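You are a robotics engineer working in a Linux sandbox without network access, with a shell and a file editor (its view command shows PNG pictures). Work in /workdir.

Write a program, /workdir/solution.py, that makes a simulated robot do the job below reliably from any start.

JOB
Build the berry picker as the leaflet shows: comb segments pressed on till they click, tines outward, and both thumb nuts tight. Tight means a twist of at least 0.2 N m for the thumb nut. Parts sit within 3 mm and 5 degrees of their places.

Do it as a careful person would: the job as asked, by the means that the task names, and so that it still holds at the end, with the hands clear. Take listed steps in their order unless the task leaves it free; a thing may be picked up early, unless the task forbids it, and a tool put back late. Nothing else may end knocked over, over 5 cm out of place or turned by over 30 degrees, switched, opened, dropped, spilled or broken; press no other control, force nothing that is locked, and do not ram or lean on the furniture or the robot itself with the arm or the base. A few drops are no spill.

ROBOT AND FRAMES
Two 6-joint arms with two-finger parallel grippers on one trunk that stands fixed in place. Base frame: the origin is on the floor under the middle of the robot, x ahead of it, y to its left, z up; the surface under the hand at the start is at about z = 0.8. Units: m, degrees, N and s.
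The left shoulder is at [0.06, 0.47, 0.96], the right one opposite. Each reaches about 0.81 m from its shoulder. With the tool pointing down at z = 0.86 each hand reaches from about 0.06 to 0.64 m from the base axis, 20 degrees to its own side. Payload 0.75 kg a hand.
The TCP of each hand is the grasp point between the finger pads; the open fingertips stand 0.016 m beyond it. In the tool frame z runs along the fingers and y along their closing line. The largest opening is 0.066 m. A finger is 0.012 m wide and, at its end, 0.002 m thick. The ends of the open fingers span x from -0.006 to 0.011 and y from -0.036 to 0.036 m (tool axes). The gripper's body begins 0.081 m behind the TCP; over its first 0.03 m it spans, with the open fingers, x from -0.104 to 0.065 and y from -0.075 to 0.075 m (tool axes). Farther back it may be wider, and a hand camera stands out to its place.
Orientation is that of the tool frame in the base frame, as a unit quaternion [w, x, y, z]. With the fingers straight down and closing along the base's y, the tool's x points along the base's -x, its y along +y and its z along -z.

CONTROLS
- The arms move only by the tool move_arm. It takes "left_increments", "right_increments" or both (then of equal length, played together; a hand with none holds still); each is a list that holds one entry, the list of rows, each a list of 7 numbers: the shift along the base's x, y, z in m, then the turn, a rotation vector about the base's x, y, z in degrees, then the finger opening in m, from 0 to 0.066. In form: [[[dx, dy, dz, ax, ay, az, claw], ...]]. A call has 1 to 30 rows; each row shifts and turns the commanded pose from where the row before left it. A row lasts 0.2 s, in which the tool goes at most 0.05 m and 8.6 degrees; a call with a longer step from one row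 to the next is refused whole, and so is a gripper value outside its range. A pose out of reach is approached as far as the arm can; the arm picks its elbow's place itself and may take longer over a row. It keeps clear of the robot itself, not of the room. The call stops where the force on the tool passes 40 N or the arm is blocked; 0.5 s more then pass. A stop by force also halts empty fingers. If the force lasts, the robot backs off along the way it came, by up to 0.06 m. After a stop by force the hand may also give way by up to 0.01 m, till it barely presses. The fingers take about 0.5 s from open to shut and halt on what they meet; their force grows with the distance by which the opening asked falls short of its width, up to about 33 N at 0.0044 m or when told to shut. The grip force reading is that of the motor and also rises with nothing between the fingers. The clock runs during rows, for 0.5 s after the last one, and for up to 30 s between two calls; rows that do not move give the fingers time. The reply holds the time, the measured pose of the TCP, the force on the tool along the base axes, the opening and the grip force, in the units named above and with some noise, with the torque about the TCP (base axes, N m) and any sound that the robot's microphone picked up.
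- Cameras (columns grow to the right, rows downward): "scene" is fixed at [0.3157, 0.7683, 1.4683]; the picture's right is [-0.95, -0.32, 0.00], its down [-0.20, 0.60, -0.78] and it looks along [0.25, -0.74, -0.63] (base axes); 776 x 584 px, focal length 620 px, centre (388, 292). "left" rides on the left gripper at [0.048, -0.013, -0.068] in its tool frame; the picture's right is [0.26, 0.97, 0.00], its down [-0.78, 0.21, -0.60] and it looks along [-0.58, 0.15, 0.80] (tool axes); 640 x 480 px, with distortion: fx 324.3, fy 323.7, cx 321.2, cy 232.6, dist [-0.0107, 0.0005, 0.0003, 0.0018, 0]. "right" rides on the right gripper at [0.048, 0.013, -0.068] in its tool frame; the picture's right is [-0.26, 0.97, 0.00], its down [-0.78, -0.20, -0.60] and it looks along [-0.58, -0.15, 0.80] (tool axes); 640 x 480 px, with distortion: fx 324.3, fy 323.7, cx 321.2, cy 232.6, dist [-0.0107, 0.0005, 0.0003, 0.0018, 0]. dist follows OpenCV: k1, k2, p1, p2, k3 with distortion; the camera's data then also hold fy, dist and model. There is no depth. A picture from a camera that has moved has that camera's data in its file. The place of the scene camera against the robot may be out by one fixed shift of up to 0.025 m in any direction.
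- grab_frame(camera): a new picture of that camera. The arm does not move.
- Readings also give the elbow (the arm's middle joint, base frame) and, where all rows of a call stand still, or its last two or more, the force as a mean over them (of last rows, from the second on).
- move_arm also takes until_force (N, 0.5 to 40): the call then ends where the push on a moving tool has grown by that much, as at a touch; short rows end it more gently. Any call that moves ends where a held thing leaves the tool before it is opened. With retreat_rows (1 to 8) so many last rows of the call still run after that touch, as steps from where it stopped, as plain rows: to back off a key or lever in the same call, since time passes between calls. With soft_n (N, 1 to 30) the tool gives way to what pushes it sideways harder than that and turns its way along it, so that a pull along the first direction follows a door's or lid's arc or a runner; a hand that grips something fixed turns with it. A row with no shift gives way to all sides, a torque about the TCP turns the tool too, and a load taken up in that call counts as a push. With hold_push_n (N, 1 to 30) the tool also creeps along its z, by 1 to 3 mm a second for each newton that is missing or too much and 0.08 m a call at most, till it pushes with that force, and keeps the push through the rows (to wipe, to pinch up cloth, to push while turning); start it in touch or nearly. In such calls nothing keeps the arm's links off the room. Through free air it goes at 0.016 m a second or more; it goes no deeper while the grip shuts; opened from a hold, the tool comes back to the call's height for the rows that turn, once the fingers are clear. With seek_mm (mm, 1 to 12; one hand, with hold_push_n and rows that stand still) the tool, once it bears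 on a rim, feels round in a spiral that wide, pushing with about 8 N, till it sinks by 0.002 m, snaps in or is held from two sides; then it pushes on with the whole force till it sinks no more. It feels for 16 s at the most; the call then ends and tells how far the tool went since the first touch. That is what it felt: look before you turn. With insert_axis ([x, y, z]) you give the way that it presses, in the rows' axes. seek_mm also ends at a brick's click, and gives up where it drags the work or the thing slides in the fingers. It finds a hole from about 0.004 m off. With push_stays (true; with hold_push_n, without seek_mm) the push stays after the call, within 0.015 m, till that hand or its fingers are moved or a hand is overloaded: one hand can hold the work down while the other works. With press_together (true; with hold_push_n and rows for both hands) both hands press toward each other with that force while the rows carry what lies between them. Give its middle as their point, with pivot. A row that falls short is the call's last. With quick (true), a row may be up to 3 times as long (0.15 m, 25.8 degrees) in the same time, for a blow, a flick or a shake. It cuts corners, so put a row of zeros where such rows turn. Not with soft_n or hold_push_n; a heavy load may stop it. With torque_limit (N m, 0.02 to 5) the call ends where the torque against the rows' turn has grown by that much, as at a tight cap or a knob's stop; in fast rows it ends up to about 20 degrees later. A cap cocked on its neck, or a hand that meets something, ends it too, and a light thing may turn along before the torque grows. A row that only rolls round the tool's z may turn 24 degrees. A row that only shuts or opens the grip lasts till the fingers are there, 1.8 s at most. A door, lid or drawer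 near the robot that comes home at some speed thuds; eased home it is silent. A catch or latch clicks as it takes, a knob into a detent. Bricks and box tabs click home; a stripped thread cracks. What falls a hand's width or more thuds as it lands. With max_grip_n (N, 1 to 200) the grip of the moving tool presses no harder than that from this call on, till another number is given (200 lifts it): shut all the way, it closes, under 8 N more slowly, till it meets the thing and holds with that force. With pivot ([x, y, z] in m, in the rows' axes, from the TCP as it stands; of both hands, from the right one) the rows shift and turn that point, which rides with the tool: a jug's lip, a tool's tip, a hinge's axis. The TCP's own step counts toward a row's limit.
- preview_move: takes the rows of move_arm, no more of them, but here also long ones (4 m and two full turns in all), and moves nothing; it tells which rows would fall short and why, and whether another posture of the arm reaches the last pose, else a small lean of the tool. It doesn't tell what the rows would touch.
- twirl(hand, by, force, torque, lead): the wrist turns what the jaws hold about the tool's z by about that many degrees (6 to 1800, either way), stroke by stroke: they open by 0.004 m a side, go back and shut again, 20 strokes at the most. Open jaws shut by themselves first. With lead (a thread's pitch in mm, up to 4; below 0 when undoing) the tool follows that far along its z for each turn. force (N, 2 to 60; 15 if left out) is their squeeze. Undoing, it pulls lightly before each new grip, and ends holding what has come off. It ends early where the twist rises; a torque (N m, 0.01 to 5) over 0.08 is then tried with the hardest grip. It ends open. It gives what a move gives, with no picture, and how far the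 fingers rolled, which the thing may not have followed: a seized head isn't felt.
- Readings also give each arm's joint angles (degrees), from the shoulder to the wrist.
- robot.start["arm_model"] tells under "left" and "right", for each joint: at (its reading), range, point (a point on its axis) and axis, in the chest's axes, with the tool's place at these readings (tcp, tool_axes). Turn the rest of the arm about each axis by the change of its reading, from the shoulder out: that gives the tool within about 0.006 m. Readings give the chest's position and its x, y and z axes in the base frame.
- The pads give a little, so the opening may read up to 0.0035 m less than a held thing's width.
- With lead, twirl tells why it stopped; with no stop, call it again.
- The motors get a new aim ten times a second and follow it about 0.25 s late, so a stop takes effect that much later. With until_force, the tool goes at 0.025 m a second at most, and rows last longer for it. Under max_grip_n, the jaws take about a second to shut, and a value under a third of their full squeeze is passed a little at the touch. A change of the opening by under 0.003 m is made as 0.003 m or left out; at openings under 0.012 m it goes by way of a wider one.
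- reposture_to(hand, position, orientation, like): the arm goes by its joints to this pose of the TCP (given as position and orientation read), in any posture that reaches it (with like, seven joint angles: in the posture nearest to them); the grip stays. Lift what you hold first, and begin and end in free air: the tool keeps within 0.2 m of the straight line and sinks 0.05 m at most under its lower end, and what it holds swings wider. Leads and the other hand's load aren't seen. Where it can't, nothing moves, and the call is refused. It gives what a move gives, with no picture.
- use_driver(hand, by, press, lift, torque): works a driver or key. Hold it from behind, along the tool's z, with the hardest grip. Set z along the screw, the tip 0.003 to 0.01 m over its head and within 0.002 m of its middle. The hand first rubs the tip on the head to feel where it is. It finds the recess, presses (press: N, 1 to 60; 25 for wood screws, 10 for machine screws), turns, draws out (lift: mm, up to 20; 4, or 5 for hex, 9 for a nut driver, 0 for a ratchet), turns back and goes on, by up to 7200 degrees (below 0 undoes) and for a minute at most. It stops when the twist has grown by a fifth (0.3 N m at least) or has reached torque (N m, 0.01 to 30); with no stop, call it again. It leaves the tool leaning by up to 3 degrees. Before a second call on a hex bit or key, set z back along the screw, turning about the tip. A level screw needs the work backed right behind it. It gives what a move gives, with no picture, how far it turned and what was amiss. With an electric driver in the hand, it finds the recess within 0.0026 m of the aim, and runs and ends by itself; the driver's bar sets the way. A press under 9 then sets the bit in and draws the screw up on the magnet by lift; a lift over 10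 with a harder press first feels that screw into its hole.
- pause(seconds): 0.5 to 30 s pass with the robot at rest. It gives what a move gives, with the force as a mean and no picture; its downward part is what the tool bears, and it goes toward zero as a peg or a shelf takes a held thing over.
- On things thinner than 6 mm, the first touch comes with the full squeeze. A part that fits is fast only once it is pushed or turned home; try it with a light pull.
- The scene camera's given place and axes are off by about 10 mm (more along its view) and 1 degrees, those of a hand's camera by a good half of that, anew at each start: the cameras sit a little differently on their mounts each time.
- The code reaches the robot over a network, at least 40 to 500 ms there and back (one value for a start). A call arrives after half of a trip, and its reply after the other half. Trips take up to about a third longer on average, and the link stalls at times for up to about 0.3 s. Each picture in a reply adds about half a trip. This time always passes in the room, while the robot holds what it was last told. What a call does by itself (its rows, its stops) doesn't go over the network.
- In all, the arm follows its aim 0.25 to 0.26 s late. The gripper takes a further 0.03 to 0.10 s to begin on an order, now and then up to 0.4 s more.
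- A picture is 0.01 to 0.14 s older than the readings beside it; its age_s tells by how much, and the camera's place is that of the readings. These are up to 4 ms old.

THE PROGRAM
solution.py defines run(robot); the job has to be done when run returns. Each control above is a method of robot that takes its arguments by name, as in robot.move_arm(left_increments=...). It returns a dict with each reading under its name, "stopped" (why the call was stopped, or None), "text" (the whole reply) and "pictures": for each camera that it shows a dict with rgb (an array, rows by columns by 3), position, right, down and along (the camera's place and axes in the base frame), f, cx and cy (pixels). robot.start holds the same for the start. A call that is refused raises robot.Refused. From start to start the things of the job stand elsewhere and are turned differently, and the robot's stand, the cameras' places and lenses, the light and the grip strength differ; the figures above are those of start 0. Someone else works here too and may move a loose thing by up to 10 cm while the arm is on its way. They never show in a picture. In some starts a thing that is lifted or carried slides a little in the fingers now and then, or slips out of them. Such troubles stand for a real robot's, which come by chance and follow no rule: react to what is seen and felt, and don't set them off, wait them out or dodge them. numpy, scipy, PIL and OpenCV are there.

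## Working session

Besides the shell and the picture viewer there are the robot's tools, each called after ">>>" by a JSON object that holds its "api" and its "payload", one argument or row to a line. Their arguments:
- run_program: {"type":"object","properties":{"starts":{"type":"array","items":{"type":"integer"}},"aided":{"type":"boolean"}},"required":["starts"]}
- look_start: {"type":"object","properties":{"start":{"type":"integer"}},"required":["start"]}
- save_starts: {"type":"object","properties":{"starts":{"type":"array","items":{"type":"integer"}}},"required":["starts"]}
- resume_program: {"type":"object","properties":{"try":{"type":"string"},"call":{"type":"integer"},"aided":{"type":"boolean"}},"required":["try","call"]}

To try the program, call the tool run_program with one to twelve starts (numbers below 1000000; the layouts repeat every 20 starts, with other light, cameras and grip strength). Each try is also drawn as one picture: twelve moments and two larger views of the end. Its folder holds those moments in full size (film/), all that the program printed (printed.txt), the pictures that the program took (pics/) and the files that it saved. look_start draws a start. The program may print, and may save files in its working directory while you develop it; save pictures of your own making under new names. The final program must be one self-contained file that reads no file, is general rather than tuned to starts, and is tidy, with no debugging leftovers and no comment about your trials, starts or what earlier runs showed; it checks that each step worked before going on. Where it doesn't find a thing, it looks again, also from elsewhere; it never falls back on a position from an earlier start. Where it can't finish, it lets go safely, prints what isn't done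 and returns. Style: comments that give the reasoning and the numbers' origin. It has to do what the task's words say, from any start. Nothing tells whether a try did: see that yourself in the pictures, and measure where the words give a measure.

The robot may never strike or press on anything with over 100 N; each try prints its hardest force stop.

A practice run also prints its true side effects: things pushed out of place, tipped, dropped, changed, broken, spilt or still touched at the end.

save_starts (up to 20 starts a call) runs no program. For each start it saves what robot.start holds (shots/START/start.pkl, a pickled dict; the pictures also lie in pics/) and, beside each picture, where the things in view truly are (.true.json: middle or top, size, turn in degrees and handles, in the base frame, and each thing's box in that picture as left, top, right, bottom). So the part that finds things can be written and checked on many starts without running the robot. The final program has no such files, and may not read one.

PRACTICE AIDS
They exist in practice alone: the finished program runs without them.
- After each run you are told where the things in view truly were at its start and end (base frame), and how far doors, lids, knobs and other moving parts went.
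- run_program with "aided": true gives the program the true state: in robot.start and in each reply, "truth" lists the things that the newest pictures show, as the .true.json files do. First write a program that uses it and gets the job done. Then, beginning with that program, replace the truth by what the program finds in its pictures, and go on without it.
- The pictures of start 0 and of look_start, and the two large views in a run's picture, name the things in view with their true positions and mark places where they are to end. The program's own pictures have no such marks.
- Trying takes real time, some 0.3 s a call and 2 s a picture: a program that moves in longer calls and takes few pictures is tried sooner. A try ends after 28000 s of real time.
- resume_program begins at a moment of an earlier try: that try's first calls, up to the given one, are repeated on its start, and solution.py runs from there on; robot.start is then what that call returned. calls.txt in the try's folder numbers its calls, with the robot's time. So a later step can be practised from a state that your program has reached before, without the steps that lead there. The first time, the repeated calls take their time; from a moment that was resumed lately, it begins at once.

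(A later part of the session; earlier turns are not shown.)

>>> {"api": "run_program", "payload": {
  "starts": [100,101,102,103,104,105,106,107,108,110,112,114],
  "aided": true
}}

```text
start 100: the program ran to its end; ended at 1774 s after 636 calls; force stops 0; side effects: none; picture: runs/036_start100/film.png
truly, at the start (base frame, m): clamp bar middle [0.485, -0.265, 0.829], turned -90.0 degrees; picker side middle [0.555, 0.285, 0.852], turned -90.0 degrees; picker side middle [0.555, 0.225, 0.852], turned -90.0 degrees; picker back middle [0.605, -0.245, 0.852], turned -90.0 degrees; berry gate middle [0.555, -0.245, 0.847], turned -90.0 degrees; handle plate middle [0.376, -0.284, 0.84], turned -143.0 degrees; comb segment middle [0.368, 0.363, 0.824], turned 119.0 degrees; comb segment middle [0.375, -0.052, 0.824], turned -13.0 degrees; comb segment middle [0.403, 0.235, 0.824], turned 78.0 degrees; comb segment middle [0.464, 0.13, 0.824], turned -113.0 degrees; comb segment middle [0.347, 0.122, 0.824], turned 79.0 degrees; thumb nut middle [0.295, -0.163, 0.823], turned -102.0 degrees; thumb nut middle [0.521, -0.095, 0.823], turned -1.0 degrees; back wall block middle [0.58, -0.245, 0.824], turned -90.0 degrees; picker floor middle [0.475, 0.005, 0.862], turned -90.0 degrees; picker work board middle [0.495, 0.005, 0.807], turned -90.0 degrees
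truly, at the end (base frame, m): clamp bar middle [0.485, -0.265, 0.829], turned -90.0 degrees; picker side middle [0.473, 0.062, 0.856], turned -89.0 degrees; picker side middle [0.503, 0.109, 0.821], turned -172.0 degrees; picker back middle [0.532, 0.001, 0.856], turned -90.0 degrees; berry gate middle [0.556, -0.232, 0.847], turned -90.0 degrees; handle plate middle [0.376, -0.284, 0.84], turned -143.0 degrees; comb segment middle [0.497, 0.362, 0.824], turned 112.0 degrees; comb segment middle [0.368, 0.363, 0.824], turned 119.0 degrees; comb segment middle [0.429, -0.115, 0.824], turned 89.0 degrees; comb segment middle [0.403, 0.235, 0.824], turned 78.0 degrees; comb segment middle [0.47, 0.155, 0.824], turned -89.0 degrees; comb segment middle [0.347, 0.122, 0.824], turned 79.0 degrees; thumb nut middle [0.295, -0.163, 0.823], turned -102.0 degrees; thumb nut middle [0.521, -0.095, 0.823], turned -1.0 degrees; grow bag rim middle [0.479, 0.586, 0.993]; open grow bag middle [0.479, 0.586, 0.876], turned -90.0 degrees
 81.0, -237.0, 32.0, -90.0, 3), ('lid', -99.0, -289.0, 25.0, -143.0, 0), ('comb', 22.0, 357.0, 9.0, 112.0, 0), ('comb', -107.0, 358.0, 9.0, 119.0, 0), ('comb', -46.0, -120.0, 9.0, 89.0, 0), ('comb', -72.0, 230.0, 9.0, 78.0, 0), ('comb', -5.0, 150.0, 9.0, -89.0, 0), ('comb', -128.0, 117.0, 9.0, 79.0, 0), ('nut', -180.0, -168.0, 8.0, -102.0, 0), ('nut', 46.0, -100.0, 8.0, -1.0, 0), ('floor', -2.0, -4.0, 47.0, -90.0, 0)]
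CHECKPOINT 633 trouble 22:17:49 cpu 826 t 1764.7 1548.7
END too many troubles

start 101: the program ran to its end; ended at 928 s after 459 calls; force stops 0; side effects: none; picture: runs/036_start101/film.png
truly, at the start (base frame, m): clamp bar middle [0.485, -0.365, 0.829], turned -90.0 degrees; picker side middle [0.555, 0.185, 0.852], turned -90.0 degrees; picker side middle [0.555, 0.125, 0.852], turned -90.0 degrees; picker back middle [0.605, -0.345, 0.852], turned -90.0 degrees; berry gate middle [0.555, -0.345, 0.847], turned -90.0 degrees; handle plate middle [0.385, -0.375, 0.84], turned -90.0 degrees; comb segment middle [0.394, 0.257, 0.824], turned -90.0 degrees; comb segment middle [0.394, 0.209, 0.824], turned -90.0 degrees; comb segment middle [0.344, -0.07, 0.824], turned -107.0 degrees; comb segment middle [0.488, 0.05, 0.824], turned 174.0 degrees; comb segment middle [0.397, 0.117, 0.824], turned 6.0 degrees; comb segment middle [0.394, 0.017, 0.824], turned -90.0 degrees; thumb nut middle [0.325, -0.188, 0.823], turned -140.0 degrees; thumb nut middle [0.356, -0.134, 0.823], turned 16.0 degrees; picker floor middle [0.475, -0.095, 0.862], turned -90.0 degrees; picker work board middle [0.495, -0.095, 0.807], turned -90.0 degrees
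truly, at the end (base frame, m): clamp bar middle [0.485, -0.365, 0.829], turned -90.0 degrees; picker side middle [0.442, -0.008, 0.856], turned -92.0 degrees; picker side middle [0.441, -0.132, 0.856], turned -91.0 degrees; picker back middle [0.605, -0.345, 0.852], turned -90.0 degrees; berry gate middle [0.412, -0.069, 0.86], turned -91.0 degrees; handle plate middle [0.454, -0.071, 0.912], turned -90.0 degrees; comb segment middle [0.394, 0.257, 0.824], turned -90.0 degrees; comb segment middle [0.394, 0.209, 0.824], turned -90.0 degrees; comb segment middle [0.488, -0.212, 0.824], turned 90.0 degrees; comb segment middle [0.548, 0.039, 0.824], turned 176.0 degrees; comb segment middle [0.397, 0.117, 0.824], turned 6.0 degrees; comb segment middle [0.394, 0.017, 0.824], turned -90.0 degrees; thumb nut middle [0.332, -0.173, 0.823], turned -137.0 degrees; thumb nut middle [0.453, -0.01, 0.909], turned 34.0 degrees; grow bag rim middle [0.479, 0.486, 0.993]; open grow bag middle [0.479, 0.486, 0.876], turned -90.0 degrees
TRUTH floor [-33.  24.   0.] [('side', 0.0, 63.0, 10.0, -2, 0), ('side', -1.0, -61.0, 10.0, -1, 0), ('gate', -30.0, 2.0, 19.0, -1, 0), ('lid', 12.0, 0.0, 71.0, 0, 0), ('nut', 11.0, 61.0, 86.0, 124, 0)]
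CHECKPOINT 456 nut 21:47:25 cpu 207 t 853.2 920.8
ALL DONE

start 102: the program ran to its end; ended at 1353 s after 500 calls; force stops 0; side effects: none; picture: runs/036_start102/film.png
truly, at the start (base frame, m): clamp bar middle [0.435, -0.315, 0.829], turned -90.0 degrees; picker side middle [0.505, 0.235, 0.852], turned -90.0 degrees; picker side middle [0.505, 0.175, 0.852], turned -90.0 degrees; picker back middle [0.555, -0.295, 0.852], turned -90.0 degrees; berry gate middle [0.505, -0.295, 0.847], turned -90.0 degrees; handle plate middle [0.314, -0.358, 0.84], turned -156.0 degrees; comb segment middle [0.397, 0.311, 0.824], turned 80.0 degrees; comb segment middle [0.501, 0.104, 0.824], turned 58.0 degrees; comb segment middle [0.345, 0.211, 0.824], turned -90.0 degrees; comb segment middle [0.288, 0.166, 0.824], turned -84.0 degrees; comb segment middle [0.345, 0.115, 0.824], turned -90.0 degrees; comb segment middle [0.288, -0.161, 0.824], turned -89.0 degrees; thumb nut middle [0.282, -0.089, 0.823], turned -2.0 degrees; thumb nut middle [0.25, 0.032, 0.823], turned -71.0 degrees; back wall block middle [0.53, -0.295, 0.824], turned -90.0 degrees; picker floor middle [0.425, -0.045, 0.862], turned -90.0 degrees
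truly, at the end (base frame, m): clamp bar middle [0.371, -0.046, 0.839], turned -90.0 degrees; picker side middle [0.505, 0.235, 0.852], turned -90.0 degrees; picker side middle [0.505, 0.175, 0.852], turned -90.0 degrees; picker back middle [0.555, -0.295, 0.852], turned -90.0 degrees; berry gate middle [0.505, -0.295, 0.847], turned -90.0 degrees; handle plate middle [0.316, -0.28, 0.84], turned -156.0 degrees; comb segment middle [0.366, 0.242, 0.824], turned -150.0 degrees; comb segment middle [0.499, 0.104, 0.824], turned 59.0 degrees; comb segment middle [0.332, -0.019, 0.834], turned -90.0 degrees; comb segment middle [0.3, 0.179, 0.824], turned -89.0 degrees; comb segment middle [0.311, 0.1, 0.824], turned -130.0 degrees; comb segment middle [0.332, -0.001, 0.834], turned -90.0 degrees; thumb nut middle [0.385, -0.165, 0.823], turned 88.0 degrees; thumb nut middle [0.25, 0.032, 0.823], turned -71.0 degrees; grow bag rim middle [0.429, 0.536, 0.993]; open grow bag middle [0.429, 0.536, 0.876], turned -90.0 degrees
  [pic 161 call 492]
   fit held comb 0.55 n58/131 [ 0.1 -0.2  0.5  0.2  0.   0.1]
   put down [ 0.29  0.94  0.4  -0.22  0.18  0.42]

start 103: the program ran to its end; ended at 361 s after 155 calls; force stops 0; side effects: none; picture: runs/036_start103/film.png
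truly, at the start (base frame, m): clamp bar middle [0.435, -0.315, 0.829], turned -90.0 degrees; picker side middle [0.505, 0.235, 0.852], turned -90.0 degrees; picker side middle [0.505, 0.175, 0.852], turned -90.0 degrees; picker back middle [0.555, -0.295, 0.852], turned -90.0 degrees; berry gate middle [0.505, -0.295, 0.847], turned -90.0 degrees; handle plate middle [0.319, -0.319, 0.84], turned -54.0 degrees; comb segment middle [0.285, 0.296, 0.824], turned -101.0 degrees; comb segment middle [0.331, -0.007, 0.824], turned 9.0 degrees; comb segment middle [0.345, 0.211, 0.824], turned -90.0 degrees; comb segment middle [0.4, 0.305, 0.824], turned -73.0 degrees; comb segment middle [0.472, 0.082, 0.824], turned 77.0 degrees; comb segment middle [0.286, -0.175, 0.824], turned 82.0 degrees; thumb nut middle [0.452, -0.166, 0.823], turned -62.0 degrees; thumb nut middle [0.278, 0.022, 0.823], turned 128.0 degrees; picker floor middle [0.425, -0.045, 0.862], turned -90.0 degrees; picker work board middle [0.445, -0.045, 0.807], turned -90.0 degrees
truly, at the end (base frame, m): clamp bar middle [0.435, -0.315, 0.829], turned -90.0 degrees; picker side middle [0.581, 0.046, 0.88], turned 10.0 degrees; picker side middle [0.505, 0.175, 0.852], turned -90.0 degrees; picker back middle [0.555, -0.295, 0.852], turned -90.0 degrees; berry gate middle [0.505, -0.295, 0.847], turned -90.0 degrees; handle plate middle [0.319, -0.319, 0.84], turned -54.0 degrees; comb segment middle [0.285, 0.296, 0.824], turned -101.0 degrees; comb segment middle [0.38, 0.113, 0.824], turned -171.0 degrees; comb segment middle [0.345, 0.211, 0.824], turned -90.0 degrees; comb segment middle [0.4, 0.305, 0.824], turned -73.0 degrees; comb segment middle [0.472, 0.082, 0.824], turned 77.0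 degrees; comb segment middle [0.286, -0.175, 0.824], turned 82.0 degrees; thumb nut middle [0.452, -0.166, 0.823], turned -62.0 degrees; thumb nut middle [0.326, 0.09, 0.823], turned -160.0 degrees; grow bag rim middle [0.429, 0.536, 0.993]; open grow bag middle [0.429, 0.536, 0.876], turned -90.0 degrees
   fit held side 0.59 n121/121 [-0.3 -0.1  0.4 -0.2  0.1  0. ]
   fit      SLID 0.71 n132/132 [ 0.1  0.1  2.7 -0.1  2.2 -0. ]
   put down [-0.14  0.68 -0.92  0.1  -0.1   0.34]

start 104: the program ran to its end; ended at 767 s after 382 calls; force stops 0; side effects: none; picture: runs/036_start104/film.png
truly, at the start (base frame, m): clamp bar middle [0.426, -0.256, 0.829], turned 78.0 degrees; picker side middle [0.505, 0.235, 0.852], turned -90.0 degrees; picker side middle [0.505, 0.175, 0.852], turned -90.0 degrees; picker back middle [0.555, -0.295, 0.852], turned -90.0 degrees; berry gate middle [0.505, -0.295, 0.847], turned -90.0 degrees; handle plate middle [0.335, -0.325, 0.84], turned -90.0 degrees; comb segment middle [0.386, 0.304, 0.824], turned -79.0 degrees; comb segment middle [0.345, 0.259, 0.824], turned -90.0 degrees; comb segment middle [0.495, 0.066, 0.824], turned 98.0 degrees; comb segment middle [0.254, 0.27, 0.824], turned -173.0 degrees; comb segment middle [0.345, 0.115, 0.824], turned -90.0 degrees; comb segment middle [0.38, 0.069, 0.824], turned 78.0 degrees; thumb nut middle [0.317, 0.022, 0.823], turned -180.0 degrees; thumb nut middle [0.247, -0.21, 0.823], turned 138.0 degrees; picker floor middle [0.425, -0.045, 0.862], turned -90.0 degrees; side wall block middle [0.515, 0.205, 0.824], turned 0.0 degrees
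truly, at the end (base frame, m): clamp bar middle [0.426, -0.256, 0.829], turned 78.0 degrees; picker side middle [0.427, -0.103, 0.856], turned -89.0 degrees; picker side middle [0.425, 0.019, 0.856], turned -89.0 degrees; picker back middle [0.55, -0.296, 0.852], turned -89.0 degrees; berry gate middle [0.396, -0.042, 0.86], turned 91.0 degrees; handle plate middle [0.438, -0.042, 0.912], turned -89.0 degrees; comb segment middle [0.386, 0.304, 0.824], turned -79.0 degrees; comb segment middle [0.345, 0.259, 0.824], turned -90.0 degrees; comb segment middle [0.495, 0.066, 0.824], turned 98.0 degrees; comb segment middle [0.254, 0.27, 0.824], turned -173.0 degrees; comb segment middle [0.345, 0.115, 0.824], turned -90.0 degrees; comb segment middle [0.38, 0.069, 0.824], turned 78.0 degrees; thumb nut middle [0.437, 0.019, 0.909], turned 61.0 degrees; thumb nut middle [0.247, -0.21, 0.823], turned 138.0 degrees; grow bag rim middle [0.429, 0.536, 0.993]; open grow bag middle [0.429, 0.536, 0.876], turned -90.0 degrees
TRUTH floor [1. 2. 1.] [('side', -0.0, -60.0, 10.0, 0, 0), ('side', 0.1, 62.0, 10.0, 0, 0), ('gate', -29.0, 1.5, 19.0, -180, 1), ('lid', 12.0, 0.8, 71.0, 0, 0), ('nut', 12.1, 61.8, 86.0, 150, 0)]
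CHECKPOINT 379 nut 21:51:21 cpu 173 t 759.4 703.3
ALL DONE

start 105: the program ran to its end; ended at 1627 s after 588 calls; force stops 0; side effects: picker comb2 on the floor; picture: runs/036_start105/film.png
truly, at the start (base frame, m): clamp bar middle [0.526, -0.411, 0.829], turned 117.0 degrees; picker side middle [0.605, 0.185, 0.852], turned -90.0 degrees; picker side middle [0.605, 0.125, 0.852], turned -90.0 degrees; picker back middle [0.655, -0.345, 0.852], turned -90.0 degrees; berry gate middle [0.605, -0.345, 0.847], turned -90.0 degrees; handle plate middle [0.395, -0.295, 0.84], turned 94.0 degrees; comb segment middle [0.462, 0.308, 0.809], turned -87.0 degrees; comb segment middle [0.414, 0.109, 0.824], turned -90.0 degrees; comb segment middle [0.361, 0.253, 0.824], turned -29.0 degrees; comb segment middle [0.37, -0.086, 0.824], turned -25.0 degrees; comb segment middle [0.506, 0.209, 0.824], turned -165.0 degrees; comb segment middle [0.445, 0.017, 0.824], turned -90.0 degrees; thumb nut middle [0.51, -0.252, 0.823], turned 137.0 degrees; thumb nut middle [0.524, 0.049, 0.823], turned 77.0 degrees; picker floor middle [0.525, -0.095, 0.862], turned -90.0 degrees; picker work board middle [0.545, -0.095, 0.807], turned -90.0 degrees
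truly, at the end (base frame, m): clamp bar middle [0.39, -0.058, 0.839], turned 90.0 degrees; picker side middle [0.605, 0.185, 0.852], turned -90.0 degrees; picker side middle [0.605, 0.125, 0.852], turned -90.0 degrees; picker back middle [0.655, -0.345, 0.852], turned -90.0 degrees; berry gate middle [0.605, -0.345, 0.847], turned -90.0 degrees; handle plate middle [0.395, -0.295, 0.84], turned 94.0 degrees; comb segment middle [0.462, 0.308, 0.809], turned -87.0 degrees; comb segment middle [0.464, -0.168, 0.824], turned 90.0 degrees; comb segment middle [0.351, -0.014, 0.834], turned -90.0 degrees; comb segment middle [0.506, 0.209, 0.824], turned -165.0 degrees; comb segment middle [0.351, -0.032, 0.834], turned -90.0 degrees; thumb nut middle [0.51, -0.252, 0.823], turned 137.0 degrees; thumb nut middle [0.524, 0.049, 0.823], turned 77.0 degrees; grow bag rim middle [0.529, 0.486, 0.993]; open grow bag middle [0.529, 0.486, 0.876], turned -90.0 degrees
  [pic 194 call 580]
   fit held comb 0.58 n61/114 [ 0.  -0.2  0.2 -0.4  0.1  0. ]
   put down [ 0.68 -0.27  0.6  -0.33 -0.01 -0.05]

start 106: the program ran to its end; ended at 1698 s after 782 calls; force stops 0; side effects: none; picture: runs/036_start106/film.png
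truly, at the start (base frame, m): clamp bar middle [0.435, -0.215, 0.829], turned -90.0 degrees; picker side middle [0.505, 0.335, 0.852], turned -90.0 degrees; picker side middle [0.505, 0.275, 0.852], turned -90.0 degrees; picker back middle [0.555, -0.195, 0.852], turned -90.0 degrees; berry gate middle [0.505, -0.195, 0.847], turned -90.0 degrees; handle plate middle [0.317, -0.272, 0.84], turned -179.0 degrees; comb segment middle [0.345, 0.407, 0.824], turned -90.0 degrees; comb segment middle [0.345, 0.359, 0.824], turned -90.0 degrees; comb segment middle [0.345, 0.311, 0.824], turned -90.0 degrees; comb segment middle [0.342, 0.264, 0.824], turned -104.0 degrees; comb segment middle [0.359, 0.178, 0.824], turned -139.0 degrees; comb segment middle [0.268, 0.065, 0.824], turned 29.0 degrees; thumb nut middle [0.322, -0.076, 0.823], turned 169.0 degrees; thumb nut middle [0.462, -0.097, 0.823], turned 142.0 degrees; picker floor middle [0.425, 0.055, 0.862], turned -90.0 degrees; picker work board middle [0.445, 0.055, 0.807], turned -90.0 degrees
truly, at the end (base frame, m): clamp bar middle [0.435, -0.215, 0.829], turned -90.0 degrees; picker side middle [0.417, -0.048, 0.856], turned -86.0 degrees; picker side middle [0.41, 0.075, 0.856], turned -86.0 degrees; picker back middle [0.471, 0.017, 0.856], turned 93.0 degrees; berry gate middle [0.501, -0.188, 0.847], turned -90.0 degrees; handle plate middle [0.317, -0.272, 0.84], turned -179.0 degrees; comb segment middle [0.345, 0.407, 0.824], turned -90.0 degrees; comb segment middle [0.345, 0.359, 0.824], turned -90.0 degrees; comb segment middle [0.345, 0.311, 0.824], turned -90.0 degrees; comb segment middle [0.342, 0.264, 0.824], turned -104.0 degrees; comb segment middle [0.359, 0.178, 0.824], turned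 -139.0 degrees; comb segment middle [0.454, 0.206, 0.824], turned 90.0 degrees; thumb nut middle [0.322, -0.076, 0.823], turned 169.0 degrees; thumb nut middle [0.462, -0.097, 0.823], turned 142.0 degrees; grow bag rim middle [0.429, 0.636, 0.993]; side wall block middle [0.515, 0.305, 0.824], turned 0.0 degrees
TRUTH floor [-12. -41.   3.] [('side', 0.7, -62.1, 10.0, 1, 0), ('side', 0.2, 61.1, 10.0, 1, 0), ('back', 58.1, -0.0, 10.0, 180, 180)]
CHECKPOINT 779 side 22:14:41 cpu 676 t 1648.1 1690.0
LEFT ['bar!']

start 107: the program ran to its end; ended at 717 s after 323 calls; force stops 0; side effects: none; picture: runs/036_start107/film.png
truly, at the start (base frame, m): clamp bar middle [0.444, -0.353, 0.822], turned -104.0 degrees; picker side middle [0.505, 0.285, 0.852], turned -90.0 degrees; picker side middle [0.505, 0.225, 0.852], turned -90.0 degrees; picker back middle [0.555, -0.245, 0.852], turned -90.0 degrees; berry gate middle [0.505, -0.245, 0.847], turned -90.0 degrees; handle plate middle [0.336, -0.295, 0.84], turned 88.0 degrees; comb segment middle [0.38, 0.375, 0.824], turned -113.0 degrees; comb segment middle [0.302, 0.319, 0.824], turned 87.0 degrees; comb segment middle [0.393, 0.252, 0.824], turned 21.0 degrees; comb segment middle [0.477, 0.137, 0.824], turned 48.0 degrees; comb segment middle [0.289, 0.205, 0.824], turned -78.0 degrees; comb segment middle [0.31, 0.114, 0.824], turned -146.0 degrees; thumb nut middle [0.337, -0.187, 0.823], turned 14.0 degrees; thumb nut middle [0.258, 0.012, 0.823], turned -90.0 degrees; picker floor middle [0.425, 0.005, 0.862], turned -90.0 degrees; picker work board middle [0.445, 0.005, 0.807], turned -90.0 degrees
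truly, at the end (base frame, m): clamp bar middle [0.444, -0.353, 0.822], turned -104.0 degrees; picker side middle [0.422, -0.059, 0.856], turned -90.0 degrees; picker side middle [0.425, 0.065, 0.856], turned -91.0 degrees; picker back middle [0.555, -0.245, 0.852], turned -90.0 degrees; berry gate middle [0.394, 0.004, 0.86], turned -91.0 degrees; handle plate middle [0.434, 0.003, 0.912], turned -91.0 degrees; comb segment middle [0.38, 0.375, 0.824], turned -113.0 degrees; comb segment middle [0.302, 0.319, 0.824], turned 87.0 degrees; comb segment middle [0.393, 0.252, 0.824], turned 21.0 degrees; comb segment middle [0.477, 0.137, 0.824], turned 48.0 degrees; comb segment middle [0.289, 0.205, 0.824], turned -78.0 degrees; comb segment middle [0.31, 0.114, 0.824], turned -146.0 degrees; thumb nut middle [0.337, -0.187, 0.823], turned 14.0 degrees; thumb nut middle [0.436, 0.065, 0.909], turned 162.0 degrees; grow bag rim middle [0.429, 0.586, 0.993]; open grow bag middle [0.429, 0.586, 0.876], turned -90.0 degrees
TRUTH floor [-2. -2. -1.] [('side', 0.1, -62.0, 10.0, 1, 0), ('side', 0.9, 62.0, 10.0, 0, 0), ('gate', -29.0, 0.5, 19.0, 0, 1), ('lid', 11.0, 0.2, 71.0, 0, 0), ('nut', 11.9, 62.2, 86.0, -107, 0)]
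CHECKPOINT 320 nut 21:41:26 cpu 138 t 708.5 602.8
ALL DONE

start 108: the program ran to its end; ended at 1172 s after 466 calls; force stops 0; side effects: none; picture: runs/036_start108/film.png
truly, at the start (base frame, m): clamp bar middle [0.425, -0.362, 0.829], turned 78.0 degrees; picker side middle [0.505, 0.235, 0.852], turned -90.0 degrees; picker side middle [0.505, 0.175, 0.852], turned -90.0 degrees; picker back middle [0.555, -0.295, 0.852], turned -90.0 degrees; berry gate middle [0.505, -0.295, 0.847], turned -90.0 degrees; handle plate middle [0.321, -0.363, 0.84], turned -85.0 degrees; comb segment middle [0.345, 0.307, 0.824], turned -90.0 degrees; comb segment middle [0.345, 0.259, 0.824], turned -90.0 degrees; comb segment middle [0.292, 0.044, 0.824], turned 84.0 degrees; comb segment middle [0.302, 0.155, 0.824], turned 130.0 degrees; comb segment middle [0.459, 0.112, 0.824], turned 89.0 degrees; comb segment middle [0.44, 0.07, 0.824], turned -88.0 degrees; thumb nut middle [0.346, -0.217, 0.823], turned -59.0 degrees; picker floor middle [0.425, -0.045, 0.862], turned -90.0 degrees; picker work board middle [0.445, -0.045, 0.807], turned -90.0 degrees; back wall block middle [0.53, -0.295, 0.824], turned -90.0 degrees
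truly, at the end (base frame, m): clamp bar middle [0.371, -0.044, 0.839], turned 90.0 degrees; picker side middle [0.505, 0.235, 0.852], turned -90.0 degrees; picker side middle [0.505, 0.175, 0.852], turned -90.0 degrees; picker back middle [0.555, -0.295, 0.852], turned -90.0 degrees; berry gate middle [0.505, -0.295, 0.847], turned -90.0 degrees; handle plate middle [0.321, -0.363, 0.84], turned -85.0 degrees; comb segment middle [0.345, 0.307, 0.824], turned -90.0 degrees; comb segment middle [0.345, 0.259, 0.824], turned -90.0 degrees; comb segment middle [0.332, 0.0, 0.834], turned -90.0 degrees; comb segment middle [0.332, -0.018, 0.834], turned -90.0 degrees; comb segment middle [0.529, 0.134, 0.824], turned 92.0 degrees; comb segment middle [0.401, -0.189, 0.824], turned 50.0 degrees; thumb nut middle [0.346, -0.217, 0.823], turned -59.0 degrees; thumb nut middle [0.259, -0.199, 0.823], turned 73.0 degrees; grow bag rim middle [0.429, 0.536, 0.993]; open grow bag middle [0.429, 0.536, 0.876], turned -90.0 degrees
 37.0, -90.0, 0), ('gate', 80.0, -250.0, 32.0, -90.0, 0), ('lid', -104.0, -318.0, 25.0, -85.0, 0), ('comb', -80.0, 352.0, 9.0, -90.0, 0), ('comb', -80.0, 304.0, 9.0, -90.0, 0), ('comb', -93.0, 45.0, 19.0, -90.0, 0), ('comb', 104.0, 179.0, 9.0, 92.0, 0), ('comb', -24.0, -144.0, 9.0, 50.0, 0), ('nut', -79.0, -172.0, 8.0, -59.0, 0), ('nut', -166.0, -154.0, 8.0, 73.0, 0), ('back wall block', 105.0, -250.0, 9.0, -90.0, 0)]
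CHECKPOINT 462 trouble 21:58:47 cpu 392 t 1121.0 1164.5
END too many troubles

start 110: the program ran to its end; ended at 1015 s after 453 calls; force stops 0; side effects: none; picture: runs/036_start110/film.png
truly, at the start (base frame, m): clamp bar middle [0.485, -0.265, 0.829], turned -90.0 degrees; picker side middle [0.555, 0.285, 0.852], turned -90.0 degrees; picker side middle [0.555, 0.225, 0.852], turned -90.0 degrees; picker back middle [0.605, -0.245, 0.852], turned -90.0 degrees; berry gate middle [0.555, -0.245, 0.847], turned -90.0 degrees; handle plate middle [0.363, -0.366, 0.84], turned 165.0 degrees; comb segment middle [0.392, 0.26, 0.824], turned -70.0 degrees; comb segment middle [0.394, 0.309, 0.824], turned -90.0 degrees; comb segment middle [0.331, 0.065, 0.824], turned -72.0 degrees; comb segment middle [0.394, 0.213, 0.824], turned -90.0 degrees; comb segment middle [0.499, -0.094, 0.824], turned -77.0 degrees; comb segment middle [0.48, 0.149, 0.824], turned -4.0 degrees; thumb nut middle [0.312, -0.195, 0.823], turned 60.0 degrees; thumb nut middle [0.375, -0.02, 0.823], turned 140.0 degrees; picker floor middle [0.475, 0.005, 0.862], turned -90.0 degrees; picker work board middle [0.495, 0.005, 0.807], turned -90.0 degrees
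truly, at the end (base frame, m): clamp bar middle [0.485, -0.265, 0.829], turned -90.0 degrees; picker side middle [0.452, -0.063, 0.856], turned -90.0 degrees; picker side middle [0.451, 0.061, 0.856], turned -91.0 degrees; picker back middle [0.669, -0.275, 0.852], turned -117.0 degrees; berry gate middle [0.529, -0.174, 0.818], turned -93.0 degrees; handle plate middle [0.363, -0.366, 0.84], turned 165.0 degrees; comb segment middle [0.392, 0.26, 0.824], turned -70.0 degrees; comb segment middle [0.394, 0.309, 0.824], turned -90.0 degrees; comb segment middle [0.337, 0.124, 0.824], turned -110.0 degrees; comb segment middle [0.394, 0.213, 0.824], turned -90.0 degrees; comb segment middle [0.499, -0.094, 0.824], turned -77.0 degrees; comb segment middle [0.48, 0.149, 0.824], turned -4.0 degrees; thumb nut middle [0.312, -0.195, 0.823], turned 60.0 degrees; thumb nut middle [0.376, -0.114, 0.823], turned -169.0 degrees; grow bag rim middle [0.479, 0.586, 0.993]; open grow bag middle [0.479, 0.586, 0.876], turned -90.0 degrees
15.0, -93.0, 121), ('lid', -112.0, -371.0, 25.0, 165.0, 0), ('comb', -83.0, 255.0, 9.0, -70.0, 0), ('comb', -81.0, 304.0, 9.0, -90.0, 0), ('comb', -138.0, 119.0, 9.0, -110.0, 0), ('comb', -81.0, 208.0, 9.0, -90.0, 0), ('comb', 24.0, -99.0, 9.0, -77.0, 0), ('comb', 5.0, 144.0, 9.0, -4.0, 0), ('nut', -163.0, -200.0, 8.0, 60.0, 0), ('nut', -99.0, -119.0, 8.0, -169.0, 0), ('back wall block', 171.0, -272.0, 9.0, -117.0, 0)]
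CHECKPOINT 450 trouble 21:56:31 cpu 416 t 826.9 1005.3
END too many troubles

start 112: the program ran to its end; ended at 2019 s after 883 calls; force stops 0; side effects: none; picture: runs/036_start112/film.png
truly, at the start (base frame, m): clamp bar middle [0.477, -0.217, 0.829], turned -77.0 degrees; picker side middle [0.555, 0.235, 0.852], turned -90.0 degrees; picker side middle [0.555, 0.175, 0.852], turned -90.0 degrees; picker back middle [0.605, -0.295, 0.852], turned -90.0 degrees; berry gate middle [0.555, -0.295, 0.847], turned -90.0 degrees; handle plate middle [0.419, -0.421, 0.84], turned -50.0 degrees; comb segment middle [0.542, 0.323, 0.824], turned 115.0 degrees; comb segment middle [0.395, 0.259, 0.824], turned -90.0 degrees; comb segment middle [0.395, 0.211, 0.824], turned -90.0 degrees; comb segment middle [0.343, 0.154, 0.824], turned -60.0 degrees; comb segment middle [0.454, 0.124, 0.824], turned -99.0 degrees; comb segment middle [0.395, 0.067, 0.824], turned -90.0 degrees; thumb nut middle [0.329, -0.139, 0.823], turned -128.0 degrees; thumb nut middle [0.361, -0.013, 0.823], turned 78.0 degrees; picker floor middle [0.475, -0.045, 0.862], turned -90.0 degrees; back wall block middle [0.58, -0.295, 0.824], turned -90.0 degrees
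truly, at the end (base frame, m): clamp bar middle [0.465, -0.257, 0.829], turned 110.0 degrees; picker side middle [0.505, 0.015, 0.856], turned -69.0 degrees; picker side middle [0.55, -0.099, 0.856], turned -70.0 degrees; picker back middle [0.581, -0.021, 0.856], turned -68.0 degrees; berry gate middle [0.553, -0.295, 0.847], turned -89.0 degrees; handle plate middle [0.419, -0.421, 0.84], turned -50.0 degrees; comb segment middle [0.542, 0.323, 0.824], turned 115.0 degrees; comb segment middle [0.395, 0.259, 0.824], turned -90.0 degrees; comb segment middle [0.394, 0.212, 0.824], turned -89.0 degrees; comb segment middle [0.343, 0.154, 0.824], turned -60.0 degrees; comb segment middle [0.454, 0.124, 0.824], turned -99.0 degrees; comb segment middle [0.395, 0.067, 0.824], turned -90.0 degrees; thumb nut middle [0.33, -0.179, 0.823], turned -132.0 degrees; thumb nut middle [0.509, -0.211, 0.823], turned 24.0 degrees; grow bag rim middle [0.479, 0.536, 0.993]; open grow bag middle [0.479, 0.536, 0.876], turned -90.0 degrees
   fit held bar 0.62 n86/86 [ 0.2 -1.3 -1.  -2.   0.1 -0.4]
   fit      SLID 0.73 n85/85 [ 0.  -1.  -0.2 -3.6 -0.  -0.8]
   put down [ 1.05 -0.06  0.09  0.21  0.2  -0.08]

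start 114: the program ran to its end; ended at 1188 s after 454 calls; force stops 0; side effects: none; picture: runs/036_start114/film.png
truly, at the start (base frame, m): clamp bar middle [0.472, -0.346, 0.829], turned -85.0 degrees; picker side middle [0.555, 0.135, 0.852], turned -90.0 degrees; picker side middle [0.555, 0.075, 0.852], turned -90.0 degrees; picker back middle [0.605, -0.395, 0.852], turned -90.0 degrees; berry gate middle [0.555, -0.395, 0.847], turned -90.0 degrees; handle plate middle [0.432, -0.523, 0.84], turned 173.0 degrees; comb segment middle [0.454, 0.22, 0.824], turned 125.0 degrees; comb segment middle [0.315, 0.119, 0.824], turned 1.0 degrees; comb segment middle [0.394, 0.111, 0.824], turned -90.0 degrees; comb segment middle [0.445, -0.052, 0.824], turned 91.0 degrees; comb segment middle [0.394, 0.015, 0.824], turned -90.0 degrees; comb segment middle [0.348, -0.171, 0.824], turned -8.0 degrees; thumb nut middle [0.3, -0.254, 0.823], turned -22.0 degrees; thumb nut middle [0.32, -0.385, 0.823], turned -74.0 degrees; picker floor middle [0.475, -0.145, 0.862], turned -90.0 degrees; picker work board middle [0.495, -0.145, 0.807], turned -90.0 degrees
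truly, at the end (base frame, m): clamp bar middle [0.372, -0.082, 0.839], turned -89.0 degrees; picker side middle [0.555, 0.135, 0.852], turned -90.0 degrees; picker side middle [0.555, 0.075, 0.852], turned -90.0 degrees; picker back middle [0.605, -0.395, 0.852], turned -90.0 degrees; berry gate middle [0.555, -0.395, 0.847], turned -90.0 degrees; handle plate middle [0.432, -0.523, 0.84], turned 173.0 degrees; comb segment middle [0.454, 0.22, 0.824], turned 125.0 degrees; comb segment middle [0.315, 0.118, 0.824], turned 1.0 degrees; comb segment middle [0.384, 0.118, 0.824], turned -170.0 degrees; comb segment middle [0.332, -0.056, 0.834], turned -89.0 degrees; comb segment middle [0.385, -0.237, 0.824], turned -30.0 degrees; comb segment middle [0.332, -0.038, 0.834], turned -89.0 degrees; thumb nut middle [0.3, -0.254, 0.823], turned -23.0 degrees; thumb nut middle [0.32, -0.385, 0.823], turned -74.0 degrees; grow bag rim middle [0.479, 0.436, 0.993]; open grow bag middle [0.479, 0.436, 0.876], turned -90.0 degrees
  [pic 143 call 446]
   fit held comb 0.66 n64/120 [ 0.1 -0.6 -0.3 -0.7 -0.1  0.1]
   put down [-0.51 -0.51  0.8   0.16  0.01 -0.38]
```

```bash
cd /workdir && ls runs | tail -15 && wc -l src/*.py && for s in 102 103; do echo == $s; wc -l runs/036_start$s/log.txt; tail -40 runs/036_start$s/log.txt | cut -c1-220; done
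```

```text
035_start110
035_start112
035_start114
036_start100
036_start101
036_start102
036_start103
036_start104
036_start105
036_start106
036_start107
036_start108
036_start110
036_start112
036_start114
    99 src/a_geom.py
   155 src/b_shape.py
   205 src/c_pic.py
   203 src/c_zparts.py
   350 src/d_arm.py
   352 src/e_plan.py
   138 src/f_find.py
   410 src/g_bench.py
   390 src/h_act.py
   199 src/i_job.py
  2501 total
== 102
852 runs/036_start102/log.txt
      no comb 0.71 [-41. 253.  -0.] -61 0
      no comb 0.63 [-49. 249.   8.] -62 93
      no comb 0.62 [-34. 259.   8.] -63 88
  [pic 154 call 469]
  [pic 155 call 471]
         cand comb 0.48 0.59 [-40. 254.  -0.] 0
         cand comb 0.46 0.57 [-32. 257.   8.] 91
         cand comb 0.43 0.56 [-47. 249.   8.] 90
         cand comb 0.42 0.58 [-40. 253.  17.] 179
found comb 0.77 [-40. 254.  -0.] -61 0
      no comb 0.74 [-40. 254.  -0.] -61 0
      no comb 0.71 [-32. 257.   8.] -59 91
      no comb 0.67 [-40. 253.  17.] 52 179
      no comb 0.67 [-47. 249.   8.] -61 90
carry comb left 4.0 lean -25 [-0.04  0.16 -0.  ] [-0.05  0.01  0.01]
  [pic 156 call 473]
   fit comb 0.59 n114/188 [ 0.3 -0.4 -0.3 -0.1 -0.   0.2]
  [pic 157 call 475]
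   fit comb 0.68 n113/189 [-0.1 -0.3 -0.6 -0.1 -0.1  0.1]
   hover [-0.41  0.6  -0.67 -0.11 -0.12 -0.05]
   at part [-0.29 -0.46  0.08 -0.17  0.05  0.14]
   gap 0.0215 0.022
  [pic 158 call 481]
   fit held comb 0.58 n58/131 [ 0.2 -0.3  0.3 -0.  -0.  -0. ]
  [pic 159 call 483]
   fit held comb 0.61 n58/131 [ 0.2 -0.3  0.3  0.1 -0.1 -0. ]
   fit floor 0.53 n234/306 [ 1.   0.2  0.5  0.1 -0.1 -0. ]
   hover [ 0.08 -4.67 12.56] [-0.99 -0.38  0.11]
  [pic 160 call 486]
   fit held comb 0.61 n58/131 [ 0.1 -0.3  0.4  0.3  0.   0. ]
   fit floor 0.54 n228/276 [ 0.1 -0.3  0.1  0.  -0.   0. ]
   miss [[-0.0, -4.4, 13.0], [-0.0, -4.3, 13.1]]
   hover [-0.1  -5.05 12.93] [-1.2  -0.58 -0.01]
Trying again: the comb is held up on its way in
TRUE [('bar', -54.0, -1.0, 24.0, -90.0, 0), ('side', 80.0, 280.0, 37.0, -90.0, 0), ('side', 80.0, 220.0, 37.0, -90.0, 0), ('back', 130.0, -250.0, 37.0, -90.0, 0), ('gate', 80.0, -250.0, 32.0, -90.0, 0), ('lid', -109.0, -
CHECKPOINT 489 trouble 22:07:13 cpu 554 t 1328.2 1060.4
END too many troubles
  [pic 161 call 492]
   fit held comb 0.55 n58/131 [ 0.1 -0.2  0.5  0.2  0.   0.1]
   put down [ 0.29  0.94  0.4  -0.22  0.18  0.42]
== 103
241 runs/036_start103/log.txt
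      no side 0.60 [ 78. 260.   6.] 0 0
      no side 0.57 [101. 259.  81.] 9 179
      no side 0.55 [ 80. 260.  65.] 158 178
  [pic 39 call 120]
  [pic 40 call 122]
         cand side 0.42 0.51 [101. 259.  81.] 180
found side 0.75 [ 77. 259.  81.] -86 180
      no side 0.56 [101. 259.  81.] 17 180
TIDY
carry side left 10.4 lean 225 [0.08 0.26 0.08] [0.01 0.3  0.07]
  [pic 41 call 125]
   fit side 0.48 n125/125 [-0.2 -0.4 -1.8 -2.3 -1.8  0.2]
  [pic 42 call 127]
   fit side 0.41 n205/205 [-0.1 -0.3 -0.6  2.2 -0.2  0.1]
   hover [-0.14  1.   -0.87 -0.03 -0.02 -0.33]
   at part [-0.38 -0.41  0.16  0.05 -0.03  0.07]
   gap 0.012 0.013000000000000001
  [pic 43 call 133]
   fit held side 0.46 n107/107 [-0.3 -0.2  0.5 -0.2  0.3  0. ]
STOPPED time_s: 330.7 | left hand out of reach, approached as far as the arm can: row 17 (row 17: joint 5 at its end (1 is at the shoulder); short by 0.004 m and 2.0 degrees) [-16.2, 6.1, -5.3]
Trying again: the left arm was stopped on its way
TRUE [('bar', 10.0, -270.0, 14.0, -90.0, 0), ('side', -26.0, 298.0, 185.0, -86.0, 79), ('side', 80.0, 220.0, 37.0, -90.0, 0), ('back', 130.0, -250.0, 37.0, -90.0, 0), ('gate', 80.0, -250.0, 32.0, -90.0, 0), ('lid', -106.
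CHECKPOINT 136 trouble 21:33:31 cpu 99 t 331.5 233.8
STOPPED time_s: 333.1 | left hand out of reach, approached as far as the arm can: row 1 (row 1: joint 5 at its end (1 is at the shoulder); short by 0.016 m and 0.0 degrees) [7.5, -3.0, -2.1]
Trying again: the left arm was stopped on its way
TRUE [('bar', 10.0, -270.0, 14.0, -90.0, 0), ('side', -28.0, 299.0, 192.0, -86.0, 79), ('side', 80.0, 220.0, 37.0, -90.0, 0), ('back', 130.0, -250.0, 37.0, -90.0, 0), ('gate', 80.0, -250.0, 32.0, -90.0, 0), ('lid', -106.
CHECKPOINT 139 trouble 21:33:35 cpu 100 t 333.9 233.8
STOPPED time_s: 335.4 | left hand out of reach, approached as far as the arm can: row 1 (row 1: joint 5 at its end (1 is at the shoulder); short by 0.018 m and 1.0 degrees) [11.3, -5.7, -0.6]
Trying again: the left arm was stopped on its way
TRUE [('bar', 10.0, -270.0, 14.0, -90.0, 0), ('side', -27.0, 299.0, 192.0, -86.0, 79), ('side', 80.0, 220.0, 37.0, -90.0, 0), ('back', 130.0, -250.0, 37.0, -90.0, 0), ('gate', 80.0, -250.0, 32.0, -90.0, 0), ('lid', -106.
CHECKPOINT 142 trouble 21:33:39 cpu 100 t 336.2 233.8
STOPPED time_s: 337.8 | left hand out of reach, approached as far as the arm can: row 1 (row 1: joint 5 at its end (1 is at the shoulder); short by 0.019 m and 1.0 degrees) [12.6, -6.2, 0.0]
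Trying again: the left arm was stopped on its way
TRUE [('bar', 10.0, -270.0, 14.0, -90.0, 0), ('side', -27.0, 299.0, 191.0, -86.0, 79), ('side', 80.0, 220.0, 37.0, -90.0, 0), ('back', 130.0, -250.0, 37.0, -90.0, 0), ('gate', 80.0, -250.0, 32.0, -90.0, 0), ('lid', -106.
CHECKPOINT 145 trouble 21:33:44 cpu 101 t 338.6 233.8
END too many troubles
  [pic 44 call 147]
   fit held side 0.59 n121/121 [-0.3 -0.1  0.4 -0.2  0.1  0. ]
   fit      SLID 0.71 n132/132 [ 0.1  0.1  2.7 -0.1  2.2 -0. ]
   put down [-0.14  0.68 -0.92  0.1  -0.1   0.34]
```

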